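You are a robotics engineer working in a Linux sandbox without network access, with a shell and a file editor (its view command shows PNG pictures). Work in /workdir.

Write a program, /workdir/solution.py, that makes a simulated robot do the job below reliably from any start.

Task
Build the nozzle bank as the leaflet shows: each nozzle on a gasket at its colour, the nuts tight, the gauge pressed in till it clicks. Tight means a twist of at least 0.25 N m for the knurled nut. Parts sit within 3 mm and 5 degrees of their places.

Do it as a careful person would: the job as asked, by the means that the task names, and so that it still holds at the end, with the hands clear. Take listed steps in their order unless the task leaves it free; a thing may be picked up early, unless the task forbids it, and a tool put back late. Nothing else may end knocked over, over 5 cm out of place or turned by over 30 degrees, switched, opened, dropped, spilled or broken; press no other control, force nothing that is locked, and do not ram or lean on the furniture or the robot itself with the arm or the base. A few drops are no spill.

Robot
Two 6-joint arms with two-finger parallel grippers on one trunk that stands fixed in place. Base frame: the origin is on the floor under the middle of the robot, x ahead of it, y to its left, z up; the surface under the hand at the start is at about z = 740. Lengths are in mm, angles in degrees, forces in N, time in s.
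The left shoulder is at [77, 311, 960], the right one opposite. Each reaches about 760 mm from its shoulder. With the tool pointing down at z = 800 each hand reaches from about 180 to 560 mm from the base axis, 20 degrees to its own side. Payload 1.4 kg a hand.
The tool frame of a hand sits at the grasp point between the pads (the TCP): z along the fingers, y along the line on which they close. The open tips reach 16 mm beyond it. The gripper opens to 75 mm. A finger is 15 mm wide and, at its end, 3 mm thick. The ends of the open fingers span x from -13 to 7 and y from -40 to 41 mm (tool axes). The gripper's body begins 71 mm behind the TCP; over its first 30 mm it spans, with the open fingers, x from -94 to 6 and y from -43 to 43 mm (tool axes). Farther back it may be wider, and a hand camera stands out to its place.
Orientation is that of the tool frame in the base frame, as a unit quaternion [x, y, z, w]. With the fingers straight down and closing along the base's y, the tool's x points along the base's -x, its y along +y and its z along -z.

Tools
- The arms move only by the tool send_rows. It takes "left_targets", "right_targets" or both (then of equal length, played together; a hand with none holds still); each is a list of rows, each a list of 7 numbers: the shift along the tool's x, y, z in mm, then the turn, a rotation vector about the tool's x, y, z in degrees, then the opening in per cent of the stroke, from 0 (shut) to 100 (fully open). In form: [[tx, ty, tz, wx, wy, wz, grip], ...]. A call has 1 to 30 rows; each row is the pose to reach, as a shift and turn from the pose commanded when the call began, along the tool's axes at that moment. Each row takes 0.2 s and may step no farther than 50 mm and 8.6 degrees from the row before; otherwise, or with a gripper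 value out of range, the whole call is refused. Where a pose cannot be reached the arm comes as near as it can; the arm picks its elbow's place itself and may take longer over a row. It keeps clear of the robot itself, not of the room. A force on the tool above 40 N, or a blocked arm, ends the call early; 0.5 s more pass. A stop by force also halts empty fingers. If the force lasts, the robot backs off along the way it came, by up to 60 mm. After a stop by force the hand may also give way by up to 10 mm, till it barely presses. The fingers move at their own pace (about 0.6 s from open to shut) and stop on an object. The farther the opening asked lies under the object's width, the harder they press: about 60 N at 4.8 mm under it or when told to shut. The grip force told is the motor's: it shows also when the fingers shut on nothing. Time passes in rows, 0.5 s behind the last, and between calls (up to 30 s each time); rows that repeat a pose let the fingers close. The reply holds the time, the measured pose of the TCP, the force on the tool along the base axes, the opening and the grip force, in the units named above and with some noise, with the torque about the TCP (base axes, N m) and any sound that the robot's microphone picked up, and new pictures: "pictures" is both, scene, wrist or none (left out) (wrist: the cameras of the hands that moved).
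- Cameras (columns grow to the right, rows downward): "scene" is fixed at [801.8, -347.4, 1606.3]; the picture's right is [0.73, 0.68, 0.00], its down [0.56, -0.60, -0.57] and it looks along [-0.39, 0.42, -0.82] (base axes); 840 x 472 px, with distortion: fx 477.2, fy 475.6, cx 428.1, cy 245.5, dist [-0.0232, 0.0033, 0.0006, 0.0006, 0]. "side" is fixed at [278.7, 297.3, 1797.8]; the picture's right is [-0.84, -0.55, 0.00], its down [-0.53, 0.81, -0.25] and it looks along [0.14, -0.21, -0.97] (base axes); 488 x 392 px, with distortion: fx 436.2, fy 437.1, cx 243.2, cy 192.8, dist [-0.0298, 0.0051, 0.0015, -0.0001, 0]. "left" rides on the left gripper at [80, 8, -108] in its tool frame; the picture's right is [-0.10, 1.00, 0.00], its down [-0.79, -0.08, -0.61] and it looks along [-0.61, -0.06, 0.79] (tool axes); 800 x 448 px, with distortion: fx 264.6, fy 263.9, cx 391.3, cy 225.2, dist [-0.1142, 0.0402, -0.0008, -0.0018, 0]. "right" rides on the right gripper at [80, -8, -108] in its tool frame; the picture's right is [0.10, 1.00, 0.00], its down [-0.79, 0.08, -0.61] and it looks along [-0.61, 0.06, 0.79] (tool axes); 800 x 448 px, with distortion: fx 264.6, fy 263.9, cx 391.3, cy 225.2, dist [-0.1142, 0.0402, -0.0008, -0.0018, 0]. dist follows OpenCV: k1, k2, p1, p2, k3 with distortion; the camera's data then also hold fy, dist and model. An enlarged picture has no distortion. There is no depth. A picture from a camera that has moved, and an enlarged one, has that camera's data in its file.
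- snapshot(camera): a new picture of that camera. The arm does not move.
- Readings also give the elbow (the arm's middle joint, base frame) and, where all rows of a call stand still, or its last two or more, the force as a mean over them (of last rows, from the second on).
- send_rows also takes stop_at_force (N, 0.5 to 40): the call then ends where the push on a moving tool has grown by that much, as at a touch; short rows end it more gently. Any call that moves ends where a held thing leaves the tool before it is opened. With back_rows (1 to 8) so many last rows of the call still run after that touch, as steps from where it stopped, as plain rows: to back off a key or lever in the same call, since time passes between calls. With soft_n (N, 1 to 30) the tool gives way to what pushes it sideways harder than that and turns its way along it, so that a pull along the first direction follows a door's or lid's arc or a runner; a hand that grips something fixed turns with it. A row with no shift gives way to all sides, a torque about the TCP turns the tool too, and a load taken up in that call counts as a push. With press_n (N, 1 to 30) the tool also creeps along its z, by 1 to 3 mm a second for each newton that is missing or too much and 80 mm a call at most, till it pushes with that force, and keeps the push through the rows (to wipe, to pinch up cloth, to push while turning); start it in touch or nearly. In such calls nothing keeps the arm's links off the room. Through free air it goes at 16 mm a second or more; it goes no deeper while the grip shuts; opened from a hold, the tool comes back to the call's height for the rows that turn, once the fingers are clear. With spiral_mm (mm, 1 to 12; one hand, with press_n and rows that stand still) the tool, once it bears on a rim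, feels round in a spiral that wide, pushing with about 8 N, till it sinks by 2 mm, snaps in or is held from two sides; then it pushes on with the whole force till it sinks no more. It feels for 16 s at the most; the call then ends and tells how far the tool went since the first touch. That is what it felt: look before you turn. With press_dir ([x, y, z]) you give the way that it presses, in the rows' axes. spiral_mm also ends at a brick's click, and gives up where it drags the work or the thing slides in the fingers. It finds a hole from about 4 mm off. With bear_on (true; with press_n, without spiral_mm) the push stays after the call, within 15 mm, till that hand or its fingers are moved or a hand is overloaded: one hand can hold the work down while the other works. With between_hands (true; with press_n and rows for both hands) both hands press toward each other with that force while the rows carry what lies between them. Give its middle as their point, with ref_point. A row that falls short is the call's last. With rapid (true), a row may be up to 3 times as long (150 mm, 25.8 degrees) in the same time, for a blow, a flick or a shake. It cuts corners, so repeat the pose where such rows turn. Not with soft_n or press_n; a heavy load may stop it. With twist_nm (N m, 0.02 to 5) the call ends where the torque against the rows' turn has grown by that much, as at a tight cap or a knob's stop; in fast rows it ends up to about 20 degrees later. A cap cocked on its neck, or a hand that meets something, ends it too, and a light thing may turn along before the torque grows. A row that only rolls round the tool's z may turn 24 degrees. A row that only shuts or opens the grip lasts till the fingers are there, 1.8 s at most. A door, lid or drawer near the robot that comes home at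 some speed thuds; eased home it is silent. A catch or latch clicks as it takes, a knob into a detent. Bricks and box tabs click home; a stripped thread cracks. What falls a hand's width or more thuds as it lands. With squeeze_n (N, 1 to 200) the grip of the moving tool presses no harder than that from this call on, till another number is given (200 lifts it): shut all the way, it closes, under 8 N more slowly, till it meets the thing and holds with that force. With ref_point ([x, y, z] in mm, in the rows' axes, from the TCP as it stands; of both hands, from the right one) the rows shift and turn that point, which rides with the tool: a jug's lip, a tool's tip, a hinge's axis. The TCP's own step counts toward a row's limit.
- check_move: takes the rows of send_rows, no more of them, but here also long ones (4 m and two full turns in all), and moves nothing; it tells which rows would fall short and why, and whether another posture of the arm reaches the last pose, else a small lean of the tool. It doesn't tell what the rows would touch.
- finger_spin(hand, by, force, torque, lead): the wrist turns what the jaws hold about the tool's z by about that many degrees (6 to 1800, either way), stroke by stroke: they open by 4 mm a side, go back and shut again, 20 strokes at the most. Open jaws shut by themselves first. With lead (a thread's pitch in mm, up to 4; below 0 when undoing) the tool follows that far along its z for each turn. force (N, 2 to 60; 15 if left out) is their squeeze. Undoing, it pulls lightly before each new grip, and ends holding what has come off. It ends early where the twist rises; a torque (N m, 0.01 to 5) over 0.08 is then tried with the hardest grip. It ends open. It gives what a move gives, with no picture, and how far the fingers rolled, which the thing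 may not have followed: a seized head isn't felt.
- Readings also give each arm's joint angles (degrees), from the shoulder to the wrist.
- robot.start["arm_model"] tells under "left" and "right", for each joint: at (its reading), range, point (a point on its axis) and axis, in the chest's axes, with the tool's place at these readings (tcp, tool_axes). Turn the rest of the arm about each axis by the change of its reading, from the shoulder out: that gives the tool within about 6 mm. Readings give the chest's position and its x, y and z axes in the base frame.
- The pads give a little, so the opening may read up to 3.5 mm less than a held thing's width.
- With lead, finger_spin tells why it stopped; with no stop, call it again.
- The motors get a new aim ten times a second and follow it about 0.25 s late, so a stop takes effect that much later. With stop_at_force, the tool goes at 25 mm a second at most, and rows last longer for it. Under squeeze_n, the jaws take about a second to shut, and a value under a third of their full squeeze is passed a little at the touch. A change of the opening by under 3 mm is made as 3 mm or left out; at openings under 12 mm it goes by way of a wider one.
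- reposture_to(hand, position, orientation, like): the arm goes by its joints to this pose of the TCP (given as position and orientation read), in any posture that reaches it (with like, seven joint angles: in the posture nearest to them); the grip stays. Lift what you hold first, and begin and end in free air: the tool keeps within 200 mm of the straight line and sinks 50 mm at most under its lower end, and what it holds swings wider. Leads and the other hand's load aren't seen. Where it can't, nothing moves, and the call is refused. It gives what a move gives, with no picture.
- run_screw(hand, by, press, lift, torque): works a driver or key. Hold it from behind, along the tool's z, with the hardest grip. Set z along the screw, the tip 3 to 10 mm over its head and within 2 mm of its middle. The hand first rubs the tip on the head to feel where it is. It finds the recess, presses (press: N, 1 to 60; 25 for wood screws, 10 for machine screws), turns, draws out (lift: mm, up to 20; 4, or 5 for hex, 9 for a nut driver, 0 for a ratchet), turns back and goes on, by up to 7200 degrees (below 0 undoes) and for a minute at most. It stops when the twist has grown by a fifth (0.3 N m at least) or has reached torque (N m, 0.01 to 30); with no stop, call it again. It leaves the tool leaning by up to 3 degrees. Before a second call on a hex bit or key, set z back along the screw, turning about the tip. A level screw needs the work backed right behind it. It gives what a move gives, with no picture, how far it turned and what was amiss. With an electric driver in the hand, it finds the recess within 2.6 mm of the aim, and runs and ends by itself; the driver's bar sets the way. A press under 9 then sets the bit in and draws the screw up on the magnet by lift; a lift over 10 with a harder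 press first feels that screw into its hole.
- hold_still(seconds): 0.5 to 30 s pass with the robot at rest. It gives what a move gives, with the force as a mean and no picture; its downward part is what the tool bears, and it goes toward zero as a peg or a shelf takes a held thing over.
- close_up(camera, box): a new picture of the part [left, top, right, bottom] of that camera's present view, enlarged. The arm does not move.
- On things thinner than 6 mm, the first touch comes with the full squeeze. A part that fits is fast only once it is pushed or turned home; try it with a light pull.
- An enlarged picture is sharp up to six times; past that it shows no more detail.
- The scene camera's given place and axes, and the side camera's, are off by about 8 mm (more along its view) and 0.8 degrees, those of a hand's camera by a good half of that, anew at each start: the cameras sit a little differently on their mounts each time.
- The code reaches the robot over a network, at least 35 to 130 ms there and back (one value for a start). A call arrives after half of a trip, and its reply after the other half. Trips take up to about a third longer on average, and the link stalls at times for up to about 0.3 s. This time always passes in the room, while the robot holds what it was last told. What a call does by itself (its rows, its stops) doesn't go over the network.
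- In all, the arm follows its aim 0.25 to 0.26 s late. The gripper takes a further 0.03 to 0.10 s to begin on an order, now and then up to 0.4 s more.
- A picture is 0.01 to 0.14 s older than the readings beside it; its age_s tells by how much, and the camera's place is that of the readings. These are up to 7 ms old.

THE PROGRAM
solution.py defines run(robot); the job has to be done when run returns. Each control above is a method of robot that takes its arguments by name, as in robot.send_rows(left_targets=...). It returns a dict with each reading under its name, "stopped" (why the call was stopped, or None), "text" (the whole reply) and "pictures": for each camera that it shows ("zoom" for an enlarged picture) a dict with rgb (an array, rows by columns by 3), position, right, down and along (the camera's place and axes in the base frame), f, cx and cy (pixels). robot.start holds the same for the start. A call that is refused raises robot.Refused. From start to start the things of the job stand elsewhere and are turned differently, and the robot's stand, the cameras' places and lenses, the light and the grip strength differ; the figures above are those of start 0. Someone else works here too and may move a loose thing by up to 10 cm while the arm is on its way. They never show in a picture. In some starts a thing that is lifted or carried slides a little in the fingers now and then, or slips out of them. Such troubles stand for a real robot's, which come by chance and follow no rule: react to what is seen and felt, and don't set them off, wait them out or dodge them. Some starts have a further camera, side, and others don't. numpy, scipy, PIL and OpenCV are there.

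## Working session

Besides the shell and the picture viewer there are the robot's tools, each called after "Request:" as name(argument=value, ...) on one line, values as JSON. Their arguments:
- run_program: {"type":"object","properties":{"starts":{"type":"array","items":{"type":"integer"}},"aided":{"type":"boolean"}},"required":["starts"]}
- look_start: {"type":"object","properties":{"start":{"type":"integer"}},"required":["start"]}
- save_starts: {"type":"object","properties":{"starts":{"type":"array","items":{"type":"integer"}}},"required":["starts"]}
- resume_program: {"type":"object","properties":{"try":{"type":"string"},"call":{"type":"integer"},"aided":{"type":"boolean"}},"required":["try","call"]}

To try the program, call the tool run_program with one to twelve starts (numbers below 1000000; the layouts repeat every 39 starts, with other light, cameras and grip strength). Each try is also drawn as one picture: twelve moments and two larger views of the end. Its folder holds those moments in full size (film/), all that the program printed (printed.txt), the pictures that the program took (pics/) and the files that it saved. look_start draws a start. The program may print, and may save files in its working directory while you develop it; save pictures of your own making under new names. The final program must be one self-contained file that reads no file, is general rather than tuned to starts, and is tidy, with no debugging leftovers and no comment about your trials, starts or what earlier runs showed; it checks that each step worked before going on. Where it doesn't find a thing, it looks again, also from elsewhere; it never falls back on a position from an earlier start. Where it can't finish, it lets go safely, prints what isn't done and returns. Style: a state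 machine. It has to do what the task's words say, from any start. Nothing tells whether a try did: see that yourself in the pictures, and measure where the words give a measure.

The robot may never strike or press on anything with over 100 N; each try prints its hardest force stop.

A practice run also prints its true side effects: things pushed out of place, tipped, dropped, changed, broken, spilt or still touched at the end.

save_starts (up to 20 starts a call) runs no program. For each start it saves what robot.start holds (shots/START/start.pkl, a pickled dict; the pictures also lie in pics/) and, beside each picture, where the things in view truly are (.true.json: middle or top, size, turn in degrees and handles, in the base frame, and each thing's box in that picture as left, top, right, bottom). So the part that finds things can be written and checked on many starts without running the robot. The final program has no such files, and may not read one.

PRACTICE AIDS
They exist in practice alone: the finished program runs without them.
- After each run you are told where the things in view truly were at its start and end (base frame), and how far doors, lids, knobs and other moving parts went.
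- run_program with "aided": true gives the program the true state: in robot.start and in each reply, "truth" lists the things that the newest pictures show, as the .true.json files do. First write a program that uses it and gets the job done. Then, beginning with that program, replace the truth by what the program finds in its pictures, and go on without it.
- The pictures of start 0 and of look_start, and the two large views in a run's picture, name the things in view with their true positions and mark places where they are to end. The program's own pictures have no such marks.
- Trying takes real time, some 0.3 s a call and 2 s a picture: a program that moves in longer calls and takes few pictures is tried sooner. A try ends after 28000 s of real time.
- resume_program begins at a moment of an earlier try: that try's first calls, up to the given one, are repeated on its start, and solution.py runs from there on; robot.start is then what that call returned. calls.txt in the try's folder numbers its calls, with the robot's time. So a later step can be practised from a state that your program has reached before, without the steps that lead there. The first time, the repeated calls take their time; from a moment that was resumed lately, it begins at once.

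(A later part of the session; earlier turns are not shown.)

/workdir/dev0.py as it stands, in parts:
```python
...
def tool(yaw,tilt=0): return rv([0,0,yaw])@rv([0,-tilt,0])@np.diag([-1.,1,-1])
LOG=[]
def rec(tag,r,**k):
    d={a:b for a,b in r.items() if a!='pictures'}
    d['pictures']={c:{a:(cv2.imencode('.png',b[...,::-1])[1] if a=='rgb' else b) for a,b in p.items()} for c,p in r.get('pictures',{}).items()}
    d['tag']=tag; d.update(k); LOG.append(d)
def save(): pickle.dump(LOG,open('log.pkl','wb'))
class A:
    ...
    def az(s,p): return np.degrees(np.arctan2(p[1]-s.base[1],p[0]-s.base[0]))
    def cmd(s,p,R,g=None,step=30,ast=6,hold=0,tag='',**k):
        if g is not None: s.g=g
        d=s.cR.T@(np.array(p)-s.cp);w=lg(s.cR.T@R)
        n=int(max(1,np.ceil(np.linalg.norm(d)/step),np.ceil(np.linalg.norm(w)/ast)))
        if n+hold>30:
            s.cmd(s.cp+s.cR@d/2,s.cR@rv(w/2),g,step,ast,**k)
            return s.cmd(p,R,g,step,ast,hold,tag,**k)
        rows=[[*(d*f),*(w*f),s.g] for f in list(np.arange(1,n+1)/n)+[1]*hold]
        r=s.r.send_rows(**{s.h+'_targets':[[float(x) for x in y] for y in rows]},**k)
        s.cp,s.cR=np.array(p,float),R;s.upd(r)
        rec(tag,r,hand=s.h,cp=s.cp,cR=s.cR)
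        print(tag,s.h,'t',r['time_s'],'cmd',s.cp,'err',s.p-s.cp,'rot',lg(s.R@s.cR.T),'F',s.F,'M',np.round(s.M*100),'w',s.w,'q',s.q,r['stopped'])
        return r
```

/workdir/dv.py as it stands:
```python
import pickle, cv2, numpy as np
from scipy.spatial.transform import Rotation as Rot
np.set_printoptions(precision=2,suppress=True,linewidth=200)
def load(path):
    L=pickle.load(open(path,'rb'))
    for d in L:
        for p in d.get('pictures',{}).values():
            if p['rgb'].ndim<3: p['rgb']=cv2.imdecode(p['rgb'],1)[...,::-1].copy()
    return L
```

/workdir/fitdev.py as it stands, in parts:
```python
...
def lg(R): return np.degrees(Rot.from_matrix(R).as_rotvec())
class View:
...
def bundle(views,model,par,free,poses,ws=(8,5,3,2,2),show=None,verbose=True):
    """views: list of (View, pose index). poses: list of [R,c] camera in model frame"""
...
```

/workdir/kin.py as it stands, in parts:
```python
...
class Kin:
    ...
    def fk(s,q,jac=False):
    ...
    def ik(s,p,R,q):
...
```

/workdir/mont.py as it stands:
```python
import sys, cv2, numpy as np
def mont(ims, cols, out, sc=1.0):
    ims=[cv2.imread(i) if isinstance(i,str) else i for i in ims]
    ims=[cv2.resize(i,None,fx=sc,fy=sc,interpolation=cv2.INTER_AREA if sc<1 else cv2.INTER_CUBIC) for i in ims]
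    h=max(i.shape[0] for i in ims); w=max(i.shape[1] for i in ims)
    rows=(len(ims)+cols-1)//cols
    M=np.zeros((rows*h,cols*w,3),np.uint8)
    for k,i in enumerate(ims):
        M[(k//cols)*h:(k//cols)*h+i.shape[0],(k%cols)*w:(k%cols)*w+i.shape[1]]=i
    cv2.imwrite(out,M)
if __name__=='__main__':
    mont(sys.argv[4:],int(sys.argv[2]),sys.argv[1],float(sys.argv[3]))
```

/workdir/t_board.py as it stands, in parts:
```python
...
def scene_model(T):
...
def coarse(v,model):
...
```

```bash
cd /workdir; cat dev0.py > solution.py; sed -n '/^class Kin/,/^def tool/p' kin.py | head -n -1 >> solution.py; cat >> solution.py <<'E'

def run(robot):
    try:
        rec('start',robot.start)
        L,R=A(robot,'left'),A(robot,'right')
        KL,KR=[Kin(robot.start['arm_model'][h],np.array(robot.start['chest position'])) for h in ('left','right')]
        rng=np.random.default_rng(1)
        L.cmd([400,260,900],tool(-10,10));R.cmd([330,-150,900],tool(30,0))
        for a,K,p,T in ((L,KL,[470,130,845],tool(-23,15)),(R,KR,[340,-140,850],tool(30,0))):
            a.cmd(p,T)
            q=K.ik(a.cp,a.cR,a.q[[0,1,3,4,5,6]])[0]; q0=q.copy()
            seq=[]
            for amp in (1,-1,1,-1): seq+=[('big',np.ones(6)*amp*np.array([1,1.5,1.3,1.5,1.5,1.5]))]
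            base=seq[-1][1]
            for k in range(1,6): seq.append(('fwd',base-.06*k))
            base=seq[-1][1]
            for k in range(1,15): seq.append(('rev',base+np.array([.1,.2,.16,.16,.14,.14])*k))
            seq+=[('wait',seq[-1][1])]*2
            for k in range(12): seq.append(('rnd',rng.uniform(-1,1,6)*np.array([1,1.6,1.5,2,2,2])))
            for i,(tag,d) in enumerate(seq):
                pc,Rc=K.fk(q0+d); kw=dict(pictures='wrist') if a is L and tag!='wait' and (tag!='rnd') else {}
                a.cmd(pc,Rc,hold=1,tag=tag,**kw); LOG[-1]['aim']=q0+d
            a.cmd(a.cp+[-30,0,60],a.cR)
    finally: save()
E
sed -i 's/^        print(tag,s.h/        0 and print(tag,s.h/' solution.py
```

```text
(no output)
```

Request:
run_program(starts=[21], aided=true)

```text
start 21: the program ran to its end; ended at 81 s after 80 calls; force stops 0; side effects: none; picture: runs/009_start21/film.png
truly, at the start (base frame, mm): manifold block middle [493.0, 47.0, 778.0], turned -90.0 degrees; white gasket middle [400.0, 223.0, 759.0], turned -90.0 degrees; yellow nozzle middle [460.0, 290.0, 769.0], turned -90.0 degrees; white gasket middle [400.0, 161.0, 759.0], turned -90.0 degrees; blue nozzle middle [390.0, 394.0, 769.0], turned 95.0 degrees; white gasket middle [400.0, 2.0, 759.0], turned -90.0 degrees; green nozzle middle [329.0, 270.0, 761.0], turned 41.0 degrees; white gasket middle [400.0, -60.0, 759.0], turned -90.0 degrees; red nozzle middle [460.0, 360.0, 769.0], turned -90.0 degrees; knurled nut middle [415.0, -209.0, 758.0], turned -69.0 degrees; knurled nut middle [357.0, -307.0, 755.0], turned 15.0 degrees; knurled nut middle [517.0, -193.0, 758.0], turned 98.0 degrees; knurled nut middle [523.0, -290.0, 758.0], turned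 -135.0 degrees; vacuum gauge middle [341.0, -128.0, 759.0], turned 139.0 degrees; nozzle bank board middle [518.0, 55.0, 754.0], turned -90.0 degrees
truly, at the end (base frame, mm): manifold block middle [493.0, 47.0, 778.0], turned -90.0 degrees; white gasket middle [400.0, 223.0, 759.0], turned -90.0 degrees; yellow nozzle middle [460.0, 290.0, 769.0], turned -90.0 degrees; white gasket middle [400.0, 161.0, 759.0], turned -90.0 degrees; blue nozzle middle [390.0, 394.0, 769.0], turned 95.0 degrees; white gasket middle [400.0, 2.0, 759.0], turned -90.0 degrees; green nozzle middle [329.0, 270.0, 761.0], turned 41.0 degrees; white gasket middle [400.0, -60.0, 759.0], turned -90.0 degrees; red nozzle middle [460.0, 360.0, 769.0], turned -90.0 degrees; knurled nut middle [415.0, -209.0, 758.0], turned -69.0 degrees; knurled nut middle [357.0, -307.0, 755.0], turned 15.0 degrees; knurled nut middle [517.0, -193.0, 758.0], turned 98.0 degrees; knurled nut middle [523.0, -290.0, 758.0], turned -135.0 degrees; vacuum gauge middle [341.0, -128.0, 759.0], turned 139.0 degrees; nozzle bank board middle [518.0, 55.0, 754.0], turned -90.0 degrees; nozzle bank leaflet middle [784.0, 48.0, 873.0], turned -90.0 degrees
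```

```bash
cd /workdir; cat > t_fr2.py <<'E'
from fitdev import *
from kin import Kin
import sys
from t_board import scene_model,coarse
L=load(sys.argv[1]+'/log.pkl'); st=L[0]
m=scene_model(st['truth'])
def readq(K,d,h):
    q=np.array(d[h+'_joint angles'])[[0,1,3,4,5,6]]; p=np.array(d[h+'_position']); Rt=Rot.from_quat(d[h+'_orientation']).as_matrix()
    pp,RR,J,_=K.fk(q,True); W=np.r_[[1/.03]*3,[1/np.radians(.035)]*3]
    e=np.r_[p-pp,np.radians(lg(Rt@RR.T))]
    A=np.vstack([J*np.radians(1)*W[:,None],np.eye(6)/.03]); return q+np.linalg.lstsq(A,np.r_[e*W,np.zeros(6)],rcond=None)[0]
for h in ('left','right'):
    K=Kin(st['arm_model'][h],np.array(st['chest position'])); prev=None; pose=None
    for d in L:
        if d.get('hand')!=h or 'aim' not in d: continue
        q=readq(K,d,h); s=''
        if h in d.get('pictures',{}):
            v=View(d['pictures'][h])
            if pose is None: pose,sc=coarse(v,m)
            else: pose=[v.R@vR.T@pose[0],pose[1]+v.c-vc]
            _,(pose,)=bundle([(v,0)],m,{},[],[pose],ws=(4,3,2,2),verbose=False); vR,vc=v.R,v.c
            s=f'{pose[1]-v.c} {lg(pose[0]@v.R.T)}'
        if prev is not None: print(d['tag'],'lag',d['aim']-q,'dq',q-prev,s)
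        prev=q
E
python3 t_fr2.py runs/009_start21
```

```text
big lag [-0.25 -0.9  -0.85 -0.47 -0.53 -0.19] dq [-1.55 -1.5  -0.93 -2.41 -2.02 -2.22] [-4.37 -1.13 -2.27] [-0.46 -1.29  1.26]
big lag [ 0.25  1.38 -0.56  1.07  0.4   0.35] dq [1.5  0.72 2.31 1.46 2.07 2.46] [-3.24  1.74 -2.04] [-0.66 -1.39  1.51]
big lag [-0.28 -1.31 -0.13 -0.83 -0.53 -0.31] dq [-1.47 -0.31 -3.02 -1.1  -2.07 -2.34] [-3.99 -0.47 -1.94] [-0.45 -1.23  1.3 ]
fwd lag [-0.36 -1.12 -0.19 -0.56 -0.7  -0.42] dq [ 0.02 -0.25 -0.01 -0.33  0.11  0.05] [-4.11 -0.66 -2.08] [-0.5  -1.26  1.22]
fwd lag [-0.32 -1.14 -0.09 -0.65 -0.66 -0.44] dq [-0.1  -0.04 -0.15  0.03 -0.09 -0.03] [-4.23 -0.85 -2.  ] [-0.48 -1.24  1.24]
fwd lag [-0.2  -1.2  -0.15 -0.6  -0.42 -0.17] dq [-0.19 -0.   -0.01 -0.11 -0.31 -0.34] [-4.25 -0.52 -1.82] [-0.49 -1.24  1.25]
fwd lag [-0.25 -1.27 -0.11 -0.68 -0.48 -0.23] dq [-0.01  0.01 -0.1   0.03  0.   -0.  ] [-4.42 -1.14 -2.23] [-0.49 -1.31  1.24]
fwd lag [-0.21 -0.93 -0.22 -0.22 -0.54 -0.29] dq [-0.1  -0.4   0.05 -0.53  0.   -0.  ] [-4.06 -1.12 -2.07] [-0.49 -1.28  1.22]
rev lag [-0.25 -0.76  0.04 -0.21 -0.53 -0.14] dq [ 0.15  0.03 -0.11  0.15  0.13 -0.01] [-3.84 -0.18 -2.01] [-0.56 -1.25  1.3 ]
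rev lag [-0.13 -0.55  0.14 -0.01 -0.37  0.  ] dq [-0.03 -0.01  0.06 -0.04 -0.02  0.  ] [-3.73 -0.08 -1.68] [-0.56 -1.26  1.3 ]
rev lag [-0.09 -0.41  0.37  0.08 -0.23  0.17] dq [ 0.06  0.06 -0.07  0.07  0.01 -0.03] [-3.59  0.24 -1.65] [-0.59 -1.28  1.34]
rev lag [-0.06 -0.24  0.52  0.23 -0.05  0.28] dq [ 0.07  0.03  0.01  0.01 -0.04  0.04] [-3.53  0.41 -1.81] [-0.63 -1.3   1.39]
rev lag [ 0.12 -0.01  0.37  0.2  -0.    0.12] dq [-0.08 -0.04  0.31  0.19  0.09  0.3 ] [-3.82 -0.17 -1.78] [-0.67 -1.31  1.35]
rev lag [0.1  0.18 0.09 0.33 0.18 0.27] dq [ 0.11  0.02  0.45  0.03 -0.04 -0.  ] [-3.43  1.14 -1.78] [-0.65 -1.3   1.48]
rev lag [0.14 0.28 0.4  0.02 0.16 0.21] dq [ 0.07  0.09 -0.16  0.48  0.16  0.19] [-3.46  1.17 -1.67] [-0.6  -1.28  1.51]
rev lag [ 0.2   0.43  0.51 -0.06  0.28  0.34] dq [0.04 0.06 0.05 0.23 0.02 0.01] [-3.38  1.15 -1.7 ] [-0.67 -1.34  1.5 ]
rev lag [0.26 0.58 0.31 0.12 0.39 0.46] dq [ 0.04  0.04  0.36 -0.02  0.03  0.02] [-3.22  1.05 -1.72] [-0.64 -1.32  1.52]
rev lag [0.33 0.76 0.32 0.29 0.46 0.37] dq [ 0.03  0.03  0.15 -0.    0.07  0.23] [-3.2   1.15 -1.69] [-0.68 -1.34  1.49]
rev lag [0.26 0.61 0.28 0.02 0.47 0.55] dq [ 0.17  0.35  0.2   0.43  0.14 -0.04] [-3.4   1.24 -1.77] [-0.67 -1.33  1.52]
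rev lag [0.37 0.76 0.44 0.15 0.65 0.41] dq [-0.02  0.05  0.    0.03 -0.04  0.28] [-3.4   1.1  -1.74] [-0.66 -1.35  1.5 ]
rev lag [0.2  0.77 0.33 0.25 0.27 0.23] dq [0.27 0.18 0.27 0.06 0.52 0.32] [-3.31  1.1  -1.65] [-0.68 -1.37  1.51]
rev lag [0.17 0.48 0.39 0.09 0.31 0.36] dq [0.13 0.5  0.1  0.32 0.1  0.01] [-3.6   1.34 -1.91] [-0.63 -1.38  1.53]
wait lag [0.15 0.48 0.38 0.09 0.31 0.41] dq [ 0.02 -0.01  0.01  0.    0.   -0.05] 
wait lag [0.15 0.47 0.38 0.1  0.31 0.41] dq [ 0.    0.01  0.   -0.01  0.   -0.  ] 
rnd lag [ 0.11  0.85 -1.    1.05 -0.29 -0.  ] dq [-0.03  0.07 -0.33  0.4  -0.31 -0.05] 
rnd lag [ 0.35 -0.8   0.09 -0.35  0.37  0.31] dq [ 0.38 -0.08  0.13 -2.29  1.11  0.15] 
rnd lag [-0.25  0.34 -0.72  0.69 -0.49 -0.16] dq [-0.39  0.07  0.07  0.66 -1.62 -0.07] 
rnd lag [-0.12 -1.21  0.5   0.05  0.39  0.64] dq [-0.39 -0.14  0.13 -0.05  0.52  1.51] 
rnd lag [ 0.32  0.21 -0.2   0.08 -0.58  0.4 ] dq [ 1.08  0.07  0.07 -0.05 -0.33  0.2 ] 
rnd lag [-0.28 -0.81 -0.58  0.89  0.34  0.2 ] dq [-0.28 -0.93  0.63  1.19  0.88 -0.02] 
rnd lag [-0.08  0.45 -0.97  0.24  0.32  0.03] dq [-1.16  0.05 -0.11 -2.2   0.13 -0.09] 
rnd lag [ 0.35 -0.34  0.25  0.69 -0.16 -0.16] dq [ 0.68 -0.06 -0.08  1.34 -0.03 -0.21] 
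rnd lag [-0.19  0.7  -0.06  0.46 -0.65  0.13] dq [-0.35  0.75 -0.16  1.34 -0.79 -0.09] 
rnd lag [-0.04 -1.26  0.13  0.64  0.34 -0.47] dq [-0.06 -0.4   0.32  0.11  1.75 -0.72] 
rnd lag [ 0.01 -0.87 -0.49  0.16  0.21 -0.47] dq [ 0.12 -0.63 -0.   -0.09 -0.03 -0.76] 
rnd lag [-0.02  1.01 -0.03  0.44 -0.41  0.14] dq [-0.1   0.14  0.02  0.7  -2.12  0.19] 
big lag [-0.5  -0.89 -0.52 -0.29 -0.51 -0.68] dq [-1.13 -1.88 -1.53 -2.47 -2.18 -2.04] 
big lag [0.28 0.51 0.6  0.59 0.53 0.29] dq [1.22 1.6  1.48 2.11 1.95 2.03] 
big lag [-0.29 -1.03 -0.32 -0.76 -0.51 -0.58] dq [-1.43 -1.46 -1.68 -1.64 -1.96 -2.12] 
fwd lag [-0.32 -1.08 -0.14 -0.78 -0.59 -0.63] dq [-0.03 -0.02 -0.25 -0.05  0.02 -0.01] 
fwd lag [-0.25 -1.16  0.04 -0.85 -0.62 -0.63] dq [-0.13  0.02 -0.24  0.01 -0.03 -0.06] 
fwd lag [-0.08 -0.98 -0.07 -0.85 -0.28 -0.48] dq [-0.23 -0.24  0.06 -0.06 -0.4  -0.21] 
fwd lag [-0.14 -1.05 -0.09 -0.94 -0.34 -0.54] dq [-0.01  0.02 -0.05  0.04  0.   -0.  ] 
fwd lag [-0.21 -0.84 -0.22 -0.52 -0.42 -0.4 ] dq [ 0.01 -0.27  0.07 -0.48  0.02 -0.2 ] 
rev lag [-0.15 -0.57 -0.09 -0.34 -0.33 -0.28] dq [ 0.04 -0.07  0.03 -0.02  0.06  0.02] 
rev lag [ 0.02 -0.41  0.02 -0.19 -0.14 -0.1 ] dq [-0.06  0.04  0.05  0.   -0.06 -0.03] 
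rev lag [ 0.05 -0.23  0.21 -0.07 -0.09  0.  ] dq [ 0.07  0.02 -0.03  0.05  0.09  0.03] 
rev lag [ 0.04 -0.05  0.28  0.05 -0.02  0.11] dq [0.11 0.02 0.08 0.04 0.07 0.04] 
rev lag [0.04 0.22 0.3  0.18 0.09 0.21] dq [ 0.1  -0.07  0.15  0.03  0.03  0.04] 
rev lag [0.16 0.41 0.24 0.32 0.23 0.29] dq [-0.02  0.01  0.21  0.02 -0.    0.06] 
rev lag [ 0.27  0.59 -0.13  0.24  0.28  0.27] dq [-0.01  0.02  0.53  0.24  0.09  0.15] 
rev lag [0.17 0.78 0.02 0.39 0.16 0.38] dq [0.2  0.01 0.01 0.01 0.26 0.04] 
rev lag [0.22 0.63 0.23 0.42 0.3  0.16] dq [ 0.05  0.35 -0.04  0.14  0.    0.36] 
rev lag [0.38 0.62 0.35 0.49 0.39 0.33] dq [-0.06  0.21  0.04  0.08  0.05 -0.03] 
rev lag [0.4  0.71 0.42 0.54 0.52 0.44] dq [0.08 0.11 0.09 0.11 0.01 0.03] 
rev lag [ 0.16  0.89 -0.07  0.65  0.28  0.38] dq [0.34 0.02 0.65 0.05 0.39 0.2 ] 
rev lag [0.18 0.77 0.06 0.56 0.43 0.37] dq [ 0.08  0.32  0.03  0.25 -0.01  0.15] 
rev lag [0.17 0.69 0.15 0.58 0.14 0.47] dq [0.11 0.28 0.08 0.14 0.43 0.04] 
wait lag [0.17 0.67 0.14 0.59 0.14 0.47] dq [-0.    0.01  0.   -0.01 -0.   -0.  ] 
wait lag [0.16 0.68 0.13 0.59 0.14 0.46] dq [ 0.01 -0.01  0.01  0.01 -0.    0.  ] 
rnd lag [ 0.28 -0.49 -0.28 -0.48  0.29  0.36] dq [ 0.57 -0.08  0.04 -1.28  0.39  1.62] 
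rnd lag [ 0.16  0.7   0.01  0.29  0.39 -0.5 ] dq [-0.02  0.29 -0.08  0.12  0.28 -1.97] 
rnd lag [ 0.15 -0.79  0.13  0.14 -0.28 -0.15] dq [ 0.03 -1.14  0.37 -0.18 -0.9   0.07] 
rnd lag [ 0.05 -0.5  -0.91 -0.35 -0.33  0.28] dq [-0.18  0.07 -0.24 -0.14 -0.41 -0.01] 
rnd lag [-0.24  0.84 -0.89  0.67  0.12  0.19] dq [-0.88  0.11 -0.07  1.86  1.12  0.13] 
rnd lag [ 0.45  0.88 -0.02 -0.27 -0.22 -0.26] dq [ 0.83 -0.04  0.41 -0.59 -0.1  -0.49] 
rnd lag [ 0.23 -0.33 -0.79 -0.66 -0.58  0.44] dq [ 0.48 -0.03 -0.89 -0.69 -0.78  1.56] 
rnd lag [-0.14 -0.64 -0.47  0.73  0.17 -0.31] dq [-0.23 -0.06  0.04  0.01  0.88 -0.48] 
rnd lag [-0.28  1.03  0.27  0.27 -0.58 -0.42] dq [-0.08  0.61  0.31  0.23 -0.12 -0.24] 
rnd lag [-0.22 -0.69 -0.79  0.13 -0.43  0.19] dq [-1.02 -0.32 -0.26 -0.06 -0.69  0.23] 
rnd lag [0.32 1.04 0.25 0.29 0.23 0.62] dq [1.19 0.1  0.47 1.61 0.48 0.93] 
rnd lag [-0.02  0.16 -0.64 -0.69 -0.36 -0.39] dq [-0.22  0.   -1.25 -0.1  -0.95 -2.12] 
```

```bash
cd /workdir; cat > t_fr3.py <<'E'
from fitdev import *
from kin import Kin
import sys
L=pickle.load(open(sys.argv[1]+'/log.pkl','rb')); st=L[0]
def readq(K,d,h):
    q=np.array(d[h+'_joint angles'])[[0,1,3,4,5,6]]; p=np.array(d[h+'_position']); Rt=Rot.from_quat(d[h+'_orientation']).as_matrix()
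    pp,RR,J,_=K.fk(q,True); W=np.r_[[1/.03]*3,[1/np.radians(.035)]*3]
    e=np.r_[p-pp,np.radians(lg(Rt@RR.T))]
    A=np.vstack([J*np.radians(1)*W[:,None],np.eye(6)/.03]); return q+np.linalg.lstsq(A,np.r_[e*W,np.zeros(6)],rcond=None)[0],q
for h in ('left','right'):
    K=Kin(st['arm_model'][h],np.array(st['chest position'])); prev=None; pose=None
    for d in L:
        if d.get('hand')!=h or 'aim' not in d: continue
        q,qr=readq(K,d,h); p,R,J,_=K.fk(q,True); J[:3]/=1000
        F=d.get(h+'_mean force',d[h+'_force'])
        tau=-J.T@np.r_[F,d[h+'_moment']]
        print(d['tag'],'lag',d['aim']-q,'F-lag',np.degrees(tau/[80,80,80,10,10,10]),'cart',d['cp']-p,lg(d['cR']@R.T),h+'_mean force' in d)
E
python3 t_fr3.py runs/009_start21 | head -48
```

```text
big lag [0.2  0.6  0.82 0.13 0.45 0.59] F-lag [ 0.4   0.3   0.2   0.36 -1.11  0.65] cart [-6.34  2.03 -7.76] [0.91 1.28 0.46] False
big lag [-0.25 -0.9  -0.85 -0.47 -0.53 -0.19] F-lag [-0.3  -0.49 -0.22  0.19  0.77 -0.61] cart [ 7.86 -2.46 11.23] [-1.23 -1.9  -0.1 ] False
big lag [ 0.25  1.38 -0.56  1.07  0.4   0.35] F-lag [0.01 0.73 0.68 2.08 0.19 0.37] cart [-4.43  0.83 -7.57] [1.04 1.6  0.17] False
big lag [-0.28 -1.31 -0.13 -0.83 -0.53 -0.31] F-lag [ 0.03 -0.58  0.06  2.6  -0.41 -0.28] cart [ 6.46 -1.56 11.12] [-1.22 -1.97 -0.18] False
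fwd lag [-0.36 -1.12 -0.19 -0.56 -0.7  -0.42] F-lag [-0.1  -0.45  0.01  1.72  0.17 -0.15] cart [ 5.43 -0.88  9.81] [-1.18 -1.55 -0.26] False
fwd lag [-0.32 -1.14 -0.09 -0.65 -0.66 -0.44] F-lag [-0.04 -0.69 -0.64 -2.   -0.08 -0.28] cart [ 5.27 -0.99  9.62] [-1.15 -1.59 -0.31] False
fwd lag [-0.2  -1.2  -0.15 -0.6  -0.42 -0.17] F-lag [-0.01  0.04  0.33  2.18  0.03 -0.29] cart [ 5.23 -1.51 10.32] [-1.03 -1.69 -0.1 ] False
fwd lag [-0.25 -1.27 -0.11 -0.68 -0.48 -0.23] F-lag [-0.51 -0.69 -0.43 -0.39  1.13 -0.69] cart [ 5.59 -1.33 10.73] [-1.11 -1.79 -0.12] False
fwd lag [-0.21 -0.93 -0.22 -0.22 -0.54 -0.29] F-lag [-0.23 -0.    0.84  6.2   0.33 -0.44] cart [ 3.56 -1.04  8.44] [-0.89 -1.13 -0.24] False
rev lag [-0.25 -0.76  0.04 -0.21 -0.53 -0.14] F-lag [ 0.12 -0.1   0.66  5.32 -0.42  0.45] cart [ 2.05 -0.14  5.77] [-0.76 -0.7  -0.05] False
rev lag [-0.13 -0.55  0.14 -0.01 -0.37  0.  ] F-lag [-0.05  0.31  0.98  6.05  0.08  0.02] cart [ 0.2  -0.13  3.53] [-0.48 -0.26  0.01] False
rev lag [-0.09 -0.41  0.37  0.08 -0.23  0.17] F-lag [ 0.45 -0.13  0.14  1.42 -1.17  0.3 ] cart [-1.53  0.5   1.32] [-0.24  0.14  0.18] False
rev lag [-0.06 -0.24  0.52  0.23 -0.05  0.28] F-lag [-0.09 -0.27 -0.52 -2.67 -0.04  0.26] cart [-3.08  1.34 -0.78] [0.06 0.53 0.31] False
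rev lag [ 0.12 -0.01  0.37  0.2  -0.    0.12] F-lag [ 0.17 -0.26 -0.25 -0.64 -0.19  0.09] cart [-3.06  0.09 -1.85] [ 0.17  0.54 -0.  ] False
rev lag [0.1  0.18 0.09 0.33 0.18 0.27] F-lag [-0.12  0.28  0.26  0.95  0.35 -0.03] cart [-2.25  0.35 -1.91] [0.31 0.52 0.2 ] False
rev lag [0.14 0.28 0.4  0.02 0.16 0.21] F-lag [ 0.12  0.48  0.84  4.38 -0.14  0.11] cart [-2.92  0.32 -4.04] [0.35 0.62 0.11] False
rev lag [ 0.2   0.43  0.51 -0.06  0.28  0.34] F-lag [ 0.19 -0.24 -0.74 -4.36 -0.25  0.27] cart [-3.54  0.3  -5.56] [0.49 0.76 0.2 ] False
rev lag [0.26 0.58 0.31 0.12 0.39 0.46] F-lag [ 0.12  0.36  0.51  2.3  -0.21  0.24] cart [-3.63  0.09 -5.85] [0.61 0.86 0.29] False
rev lag [0.33 0.76 0.32 0.29 0.46 0.37] F-lag [0.07 0.59 0.44 0.86 0.1  0.15] cart [-4.76  0.31 -7.23] [0.83 1.14 0.15] False
rev lag [0.26 0.61 0.28 0.02 0.47 0.55] F-lag [ 0.15 -0.   -0.58 -4.14 -0.23  0.34] cart [-3.09  0.12 -5.77] [0.63 0.73 0.39] False
rev lag [0.37 0.76 0.44 0.15 0.65 0.41] F-lag [ 0.06  0.3  -0.02 -1.28  0.08  0.21] cart [-4.81  0.55 -7.6 ] [0.99 1.05 0.19] False
rev lag [0.2  0.77 0.33 0.25 0.27 0.23] F-lag [ 0.19 -0.35 -1.13 -6.62 -0.32  0.43] cart [-4.57  0.88 -7.21] [0.71 1.17 0.09] False
rev lag [0.17 0.48 0.39 0.09 0.31 0.36] F-lag [ 0.29 -0.02 -0.51 -3.77 -0.57  0.39] cart [-3.62  0.74 -5.19] [0.57 0.8  0.25] False
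wait lag [0.15 0.48 0.38 0.09 0.31 0.41] F-lag [ 0.12 -0.04 -0.55 -3.87  0.02  0.23] cart [-3.52  0.84 -5.19] [0.55 0.8  0.32] True
wait lag [0.15 0.47 0.38 0.1  0.31 0.41] F-lag [ 0.11 -0.17 -0.65 -4.08 -0.16  0.39] cart [-3.52  0.84 -5.1 ] [0.55 0.79 0.32] True
rnd lag [ 0.11  0.85 -1.    1.05 -0.29 -0.  ] F-lag [ 0.05 -0.22 -0.97 -6.1  -0.16  0.03] cart [-1.19 -1.3  -2.03] [ 0.08  0.94 -0.18] False
rnd lag [ 0.35 -0.8   0.09 -0.35  0.37  0.31] F-lag [0.   0.27 0.88 5.3  0.2  0.37] cart [ 1.64 -2.82  5.79] [-0.17 -1.09  0.05] False
rnd lag [-0.25  0.34 -0.72  0.69 -0.49 -0.16] F-lag [-0.32 -0.22 -0.59 -3.37  0.64 -0.17] cart [0.64 0.45 0.52] [-0.29  0.45 -0.03] False
rnd lag [-0.12 -1.21  0.5   0.05  0.39  0.64] F-lag [-0.04  0.21  1.1   7.39  0.44  0.34] cart [0.05 1.65 6.64] [-0.06 -0.68  0.84] False
rnd lag [ 0.32  0.21 -0.2   0.08 -0.58  0.4 ] F-lag [ 0.    0.6   0.89  4.09 -0.12  0.2 ] cart [-1.48 -4.26 -0.61] [-0.57  0.35 -0.09] False
rnd lag [-0.28 -0.81 -0.58  0.89  0.34  0.2 ] F-lag [-0.15 -1.22 -1.04 -2.14  0.85  0.14] cart [2.14 2.38 8.28] [ 0.07 -0.57  0.56] False
rnd lag [-0.08  0.45 -0.97  0.24  0.32  0.03] F-lag [-0.17  0.1  -0.15 -1.8   0.85 -0.23] cart [3.83 0.12 0.98] [ 0.18 -0.37  0.2 ] False
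rnd lag [ 0.35 -0.34  0.25  0.69 -0.16 -0.16] F-lag [ 0.22 -0.06  0.87  7.22 -0.3   0.36] cart [-4.57 -1.44  1.13] [ 0.12  0.6  -0.55] False
rnd lag [-0.19  0.7  -0.06  0.46 -0.65  0.13] F-lag [-0.5  -0.   -0.87 -6.31  1.42 -0.66] cart [-3.08  0.65 -4.84] [-0.2   1.27  0.17] False
rnd lag [-0.04 -1.26  0.13  0.64  0.34 -0.47] F-lag [-0.15  0.19  1.02  7.11  0.69 -0.42] cart [-0.27  1.92  8.42] [ 0.23 -0.61 -0.34] False
rnd lag [ 0.01 -0.87 -0.49  0.16  0.21 -0.47] F-lag [ 0.16 -0.28  0.06  1.68 -0.27 -0.28] cart [ 3.8  -0.54  8.57] [-0.15 -1.23 -0.41] False
rnd lag [-0.02  1.01 -0.03  0.44 -0.41  0.14] F-lag [ 0.02  0.08 -0.44 -3.49 -0.43  0.04] cart [-3.96  0.32 -7.15] [0.13 1.47 0.06] False
big lag [0.37 0.24 0.54 0.24 0.3  0.28] F-lag [-0.06  0.27  0.08 -0.88  0.4   0.28] cart [-4.79 -1.3  -2.49] [-0.79  0.71  0.12] False
big lag [-0.5  -0.89 -0.52 -0.29 -0.51 -0.68] F-lag [-0.09 -0.08  0.64  4.75  0.39 -0.34] cart [6.15 1.18 6.61] [ 1.25 -1.27  0.21] False
big lag [0.28 0.51 0.6  0.59 0.53 0.29] F-lag [ 0.29  0.55  0.26 -0.89 -1.14  0.74] cart [-6.28 -3.5  -3.7 ] [-1.34  1.18  0.02] False
big lag [-0.29 -1.03 -0.32 -0.76 -0.51 -0.58] F-lag [-0.25 -0.41 -0.39 -0.8   1.   -0.46] cart [6.45 2.78 6.43] [ 1.45 -1.63  0.32] False
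fwd lag [-0.32 -1.08 -0.14 -0.78 -0.59 -0.63] F-lag [-0.28 -0.61 -0.35  0.5   0.93 -0.41] cart [5.59 2.33 6.06] [ 1.45 -1.49  0.35] False
fwd lag [-0.25 -1.16  0.04 -0.85 -0.62 -0.63] F-lag [-0.04 -0.56 -0.79 -2.68  0.16 -0.42] cart [4.81 2.47 5.88] [ 1.47 -1.46  0.42] False
fwd lag [-0.08 -0.98 -0.07 -0.85 -0.28 -0.48] F-lag [-0.24 -0.26  0.21  2.7   0.78 -0.42] cart [5.07 2.72 5.31] [ 1.14 -1.56  0.41] False
fwd lag [-0.14 -1.05 -0.09 -0.94 -0.34 -0.54] F-lag [-0.13 -0.25  0.01  1.01  0.07 -0.24] cart [5.7  2.85 5.74] [ 1.27 -1.7   0.42] False
fwd lag [-0.21 -0.84 -0.22 -0.52 -0.42 -0.4 ] F-lag [-0.23 -0.13  0.24  2.16  0.98 -0.55] cart [4.53 2.09 5.29] [ 1.1  -1.22  0.22] False
rev lag [-0.15 -0.57 -0.09 -0.34 -0.33 -0.28] F-lag [ 0.2   0.14  0.58  3.38 -0.85  0.03] cart [2.65 1.32 3.33] [ 0.76 -0.73  0.15] False
rev lag [ 0.02 -0.41  0.02 -0.19 -0.14 -0.1 ] F-lag [-0.02  0.13  0.55  3.06 -0.07 -0.07] cart [1.01 1.03 2.1 ] [ 0.39 -0.44  0.13] FalseException ignored on flushing sys.stdout:
BrokenPipeError: [Errno 32] Broken pipe
```

```bash
cd /workdir; cat dev0.py > solution.py; sed -n '/^class Kin/,/^def tool/p' kin.py | head -n -1 >> solution.py; cat >> solution.py <<'E'

def run(robot):
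    try:
        rec('start',robot.start)
        a=A(robot,'right'); K=Kin(robot.start['arm_model']['right'],np.array(robot.start['chest position']))
        p=np.array([340,-30,860.]);T=tool(a.az(p),0)
        a.cmd(p,T)
        q0=K.ik(a.cp,a.cR,a.q[[0,1,3,4,5,6]])[0]
        def go(q,tag,**k):
            a.cmd(*K.fk(q),tag=tag,**k); LOG[-1]['aim']=np.array(q)
        for j,s in ((3,.1),(1,.12),(2,.1),(0,.06)):
            q=q0.copy();q[j]-=3;go(q,'pre');q[j]+=3;go(q,'pre')
            for k in range(14): q[j]+=s; go(q,'ramp%d'%j)
        u=np.array([np.cos(np.radians(a.az(p))),np.sin(np.radians(a.az(p))),0]);t=np.array([-u[1],u[0],0])
        for step in (30,5):
          for k in range(12):
            o=max(0,k-3)*.3*(u+t)
            a.cmd(p+o+[0,0,30]-8*t,T); a.cmd(p+o,T,step=step,hold=1,tag='rep%d'%step); LOG[-1]['aim']=K.ik(a.cp,a.cR,q0)[0]
    finally: save()
E
sed -i 's/^        print(tag,s.h/        0 and print(tag,s.h/' solution.py
cat > t_fr3.py <<'E'
from fitdev import *
from kin import Kin
import sys
L=pickle.load(open(sys.argv[1]+'/log.pkl','rb')); st=L[0]
def readq(K,d,h):
    q=np.array(d[h+'_joint angles'])[[0,1,3,4,5,6]]; p=np.array(d[h+'_position']); Rt=Rot.from_quat(d[h+'_orientation']).as_matrix()
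    pp,RR,J,_=K.fk(q,True); W=np.r_[[1/.03]*3,[1/np.radians(.035)]*3]
    e=np.r_[p-pp,np.radians(lg(Rt@RR.T))]
    A=np.vstack([J*np.radians(1)*W[:,None],np.eye(6)/.03]); return q+np.linalg.lstsq(A,np.r_[e*W,np.zeros(6)],rcond=None)[0],q
for h in ('left','right'):
    K=Kin(st['arm_model'][h],np.array(st['chest position'])); prev=0; pose=None
    for d in L:
        if d.get('hand')!=h or 'aim' not in d: continue
        q,qr=readq(K,d,h); p,R,J,_=K.fk(q,True)
        print(d['tag'],'lag',d['aim']-q,'dq',(qr-prev).round(1),'cart',(d['cp']-p).round(1),lg(d['cR']@R.T).round(1)); prev=qr
E
```

```text
(no output)
```

Request:
run_program(starts=[21])

```text
start 21: the program ran to its end; ended at 114 s after 113 calls; force stops 0; side effects: none; picture: runs/010_start21/film.png
truly, at the start (base frame, mm): manifold block middle [493.0, 47.0, 778.0], turned -90.0 degrees; white gasket middle [400.0, 223.0, 759.0], turned -90.0 degrees; yellow nozzle middle [460.0, 290.0, 769.0], turned -90.0 degrees; white gasket middle [400.0, 161.0, 759.0], turned -90.0 degrees; blue nozzle middle [390.0, 394.0, 769.0], turned 95.0 degrees; white gasket middle [400.0, 2.0, 759.0], turned -90.0 degrees; green nozzle middle [329.0, 270.0, 761.0], turned 41.0 degrees; white gasket middle [400.0, -60.0, 759.0], turned -90.0 degrees; red nozzle middle [460.0, 360.0, 769.0], turned -90.0 degrees; knurled nut middle [415.0, -209.0, 758.0], turned -69.0 degrees; knurled nut middle [357.0, -307.0, 755.0], turned 15.0 degrees; knurled nut middle [517.0, -193.0, 758.0], turned 98.0 degrees; knurled nut middle [523.0, -290.0, 758.0], turned -135.0 degrees; vacuum gauge middle [341.0, -128.0, 759.0], turned 139.0 degrees; nozzle bank board middle [518.0, 55.0, 754.0], turned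 -90.0 degrees
truly, at the end (base frame, mm): manifold block middle [493.0, 47.0, 778.0], turned -90.0 degrees; white gasket middle [400.0, 223.0, 759.0], turned -90.0 degrees; yellow nozzle middle [460.0, 290.0, 769.0], turned -90.0 degrees; white gasket middle [400.0, 161.0, 759.0], turned -90.0 degrees; blue nozzle middle [390.0, 394.0, 769.0], turned 95.0 degrees; white gasket middle [400.0, 2.0, 759.0], turned -90.0 degrees; green nozzle middle [329.0, 270.0, 761.0], turned 41.0 degrees; white gasket middle [400.0, -60.0, 759.0], turned -90.0 degrees; red nozzle middle [460.0, 360.0, 769.0], turned -90.0 degrees; knurled nut middle [415.0, -209.0, 758.0], turned -69.0 degrees; knurled nut middle [357.0, -307.0, 755.0], turned 15.0 degrees; knurled nut middle [517.0, -193.0, 758.0], turned 98.0 degrees; knurled nut middle [523.0, -290.0, 758.0], turned -135.0 degrees; vacuum gauge middle [341.0, -128.0, 759.0], turned 139.0 degrees; nozzle bank board middle [518.0, 55.0, 754.0], turned -90.0 degrees; nozzle bank leaflet middle [784.0, 48.0, 873.0], turned -90.0 degrees
```

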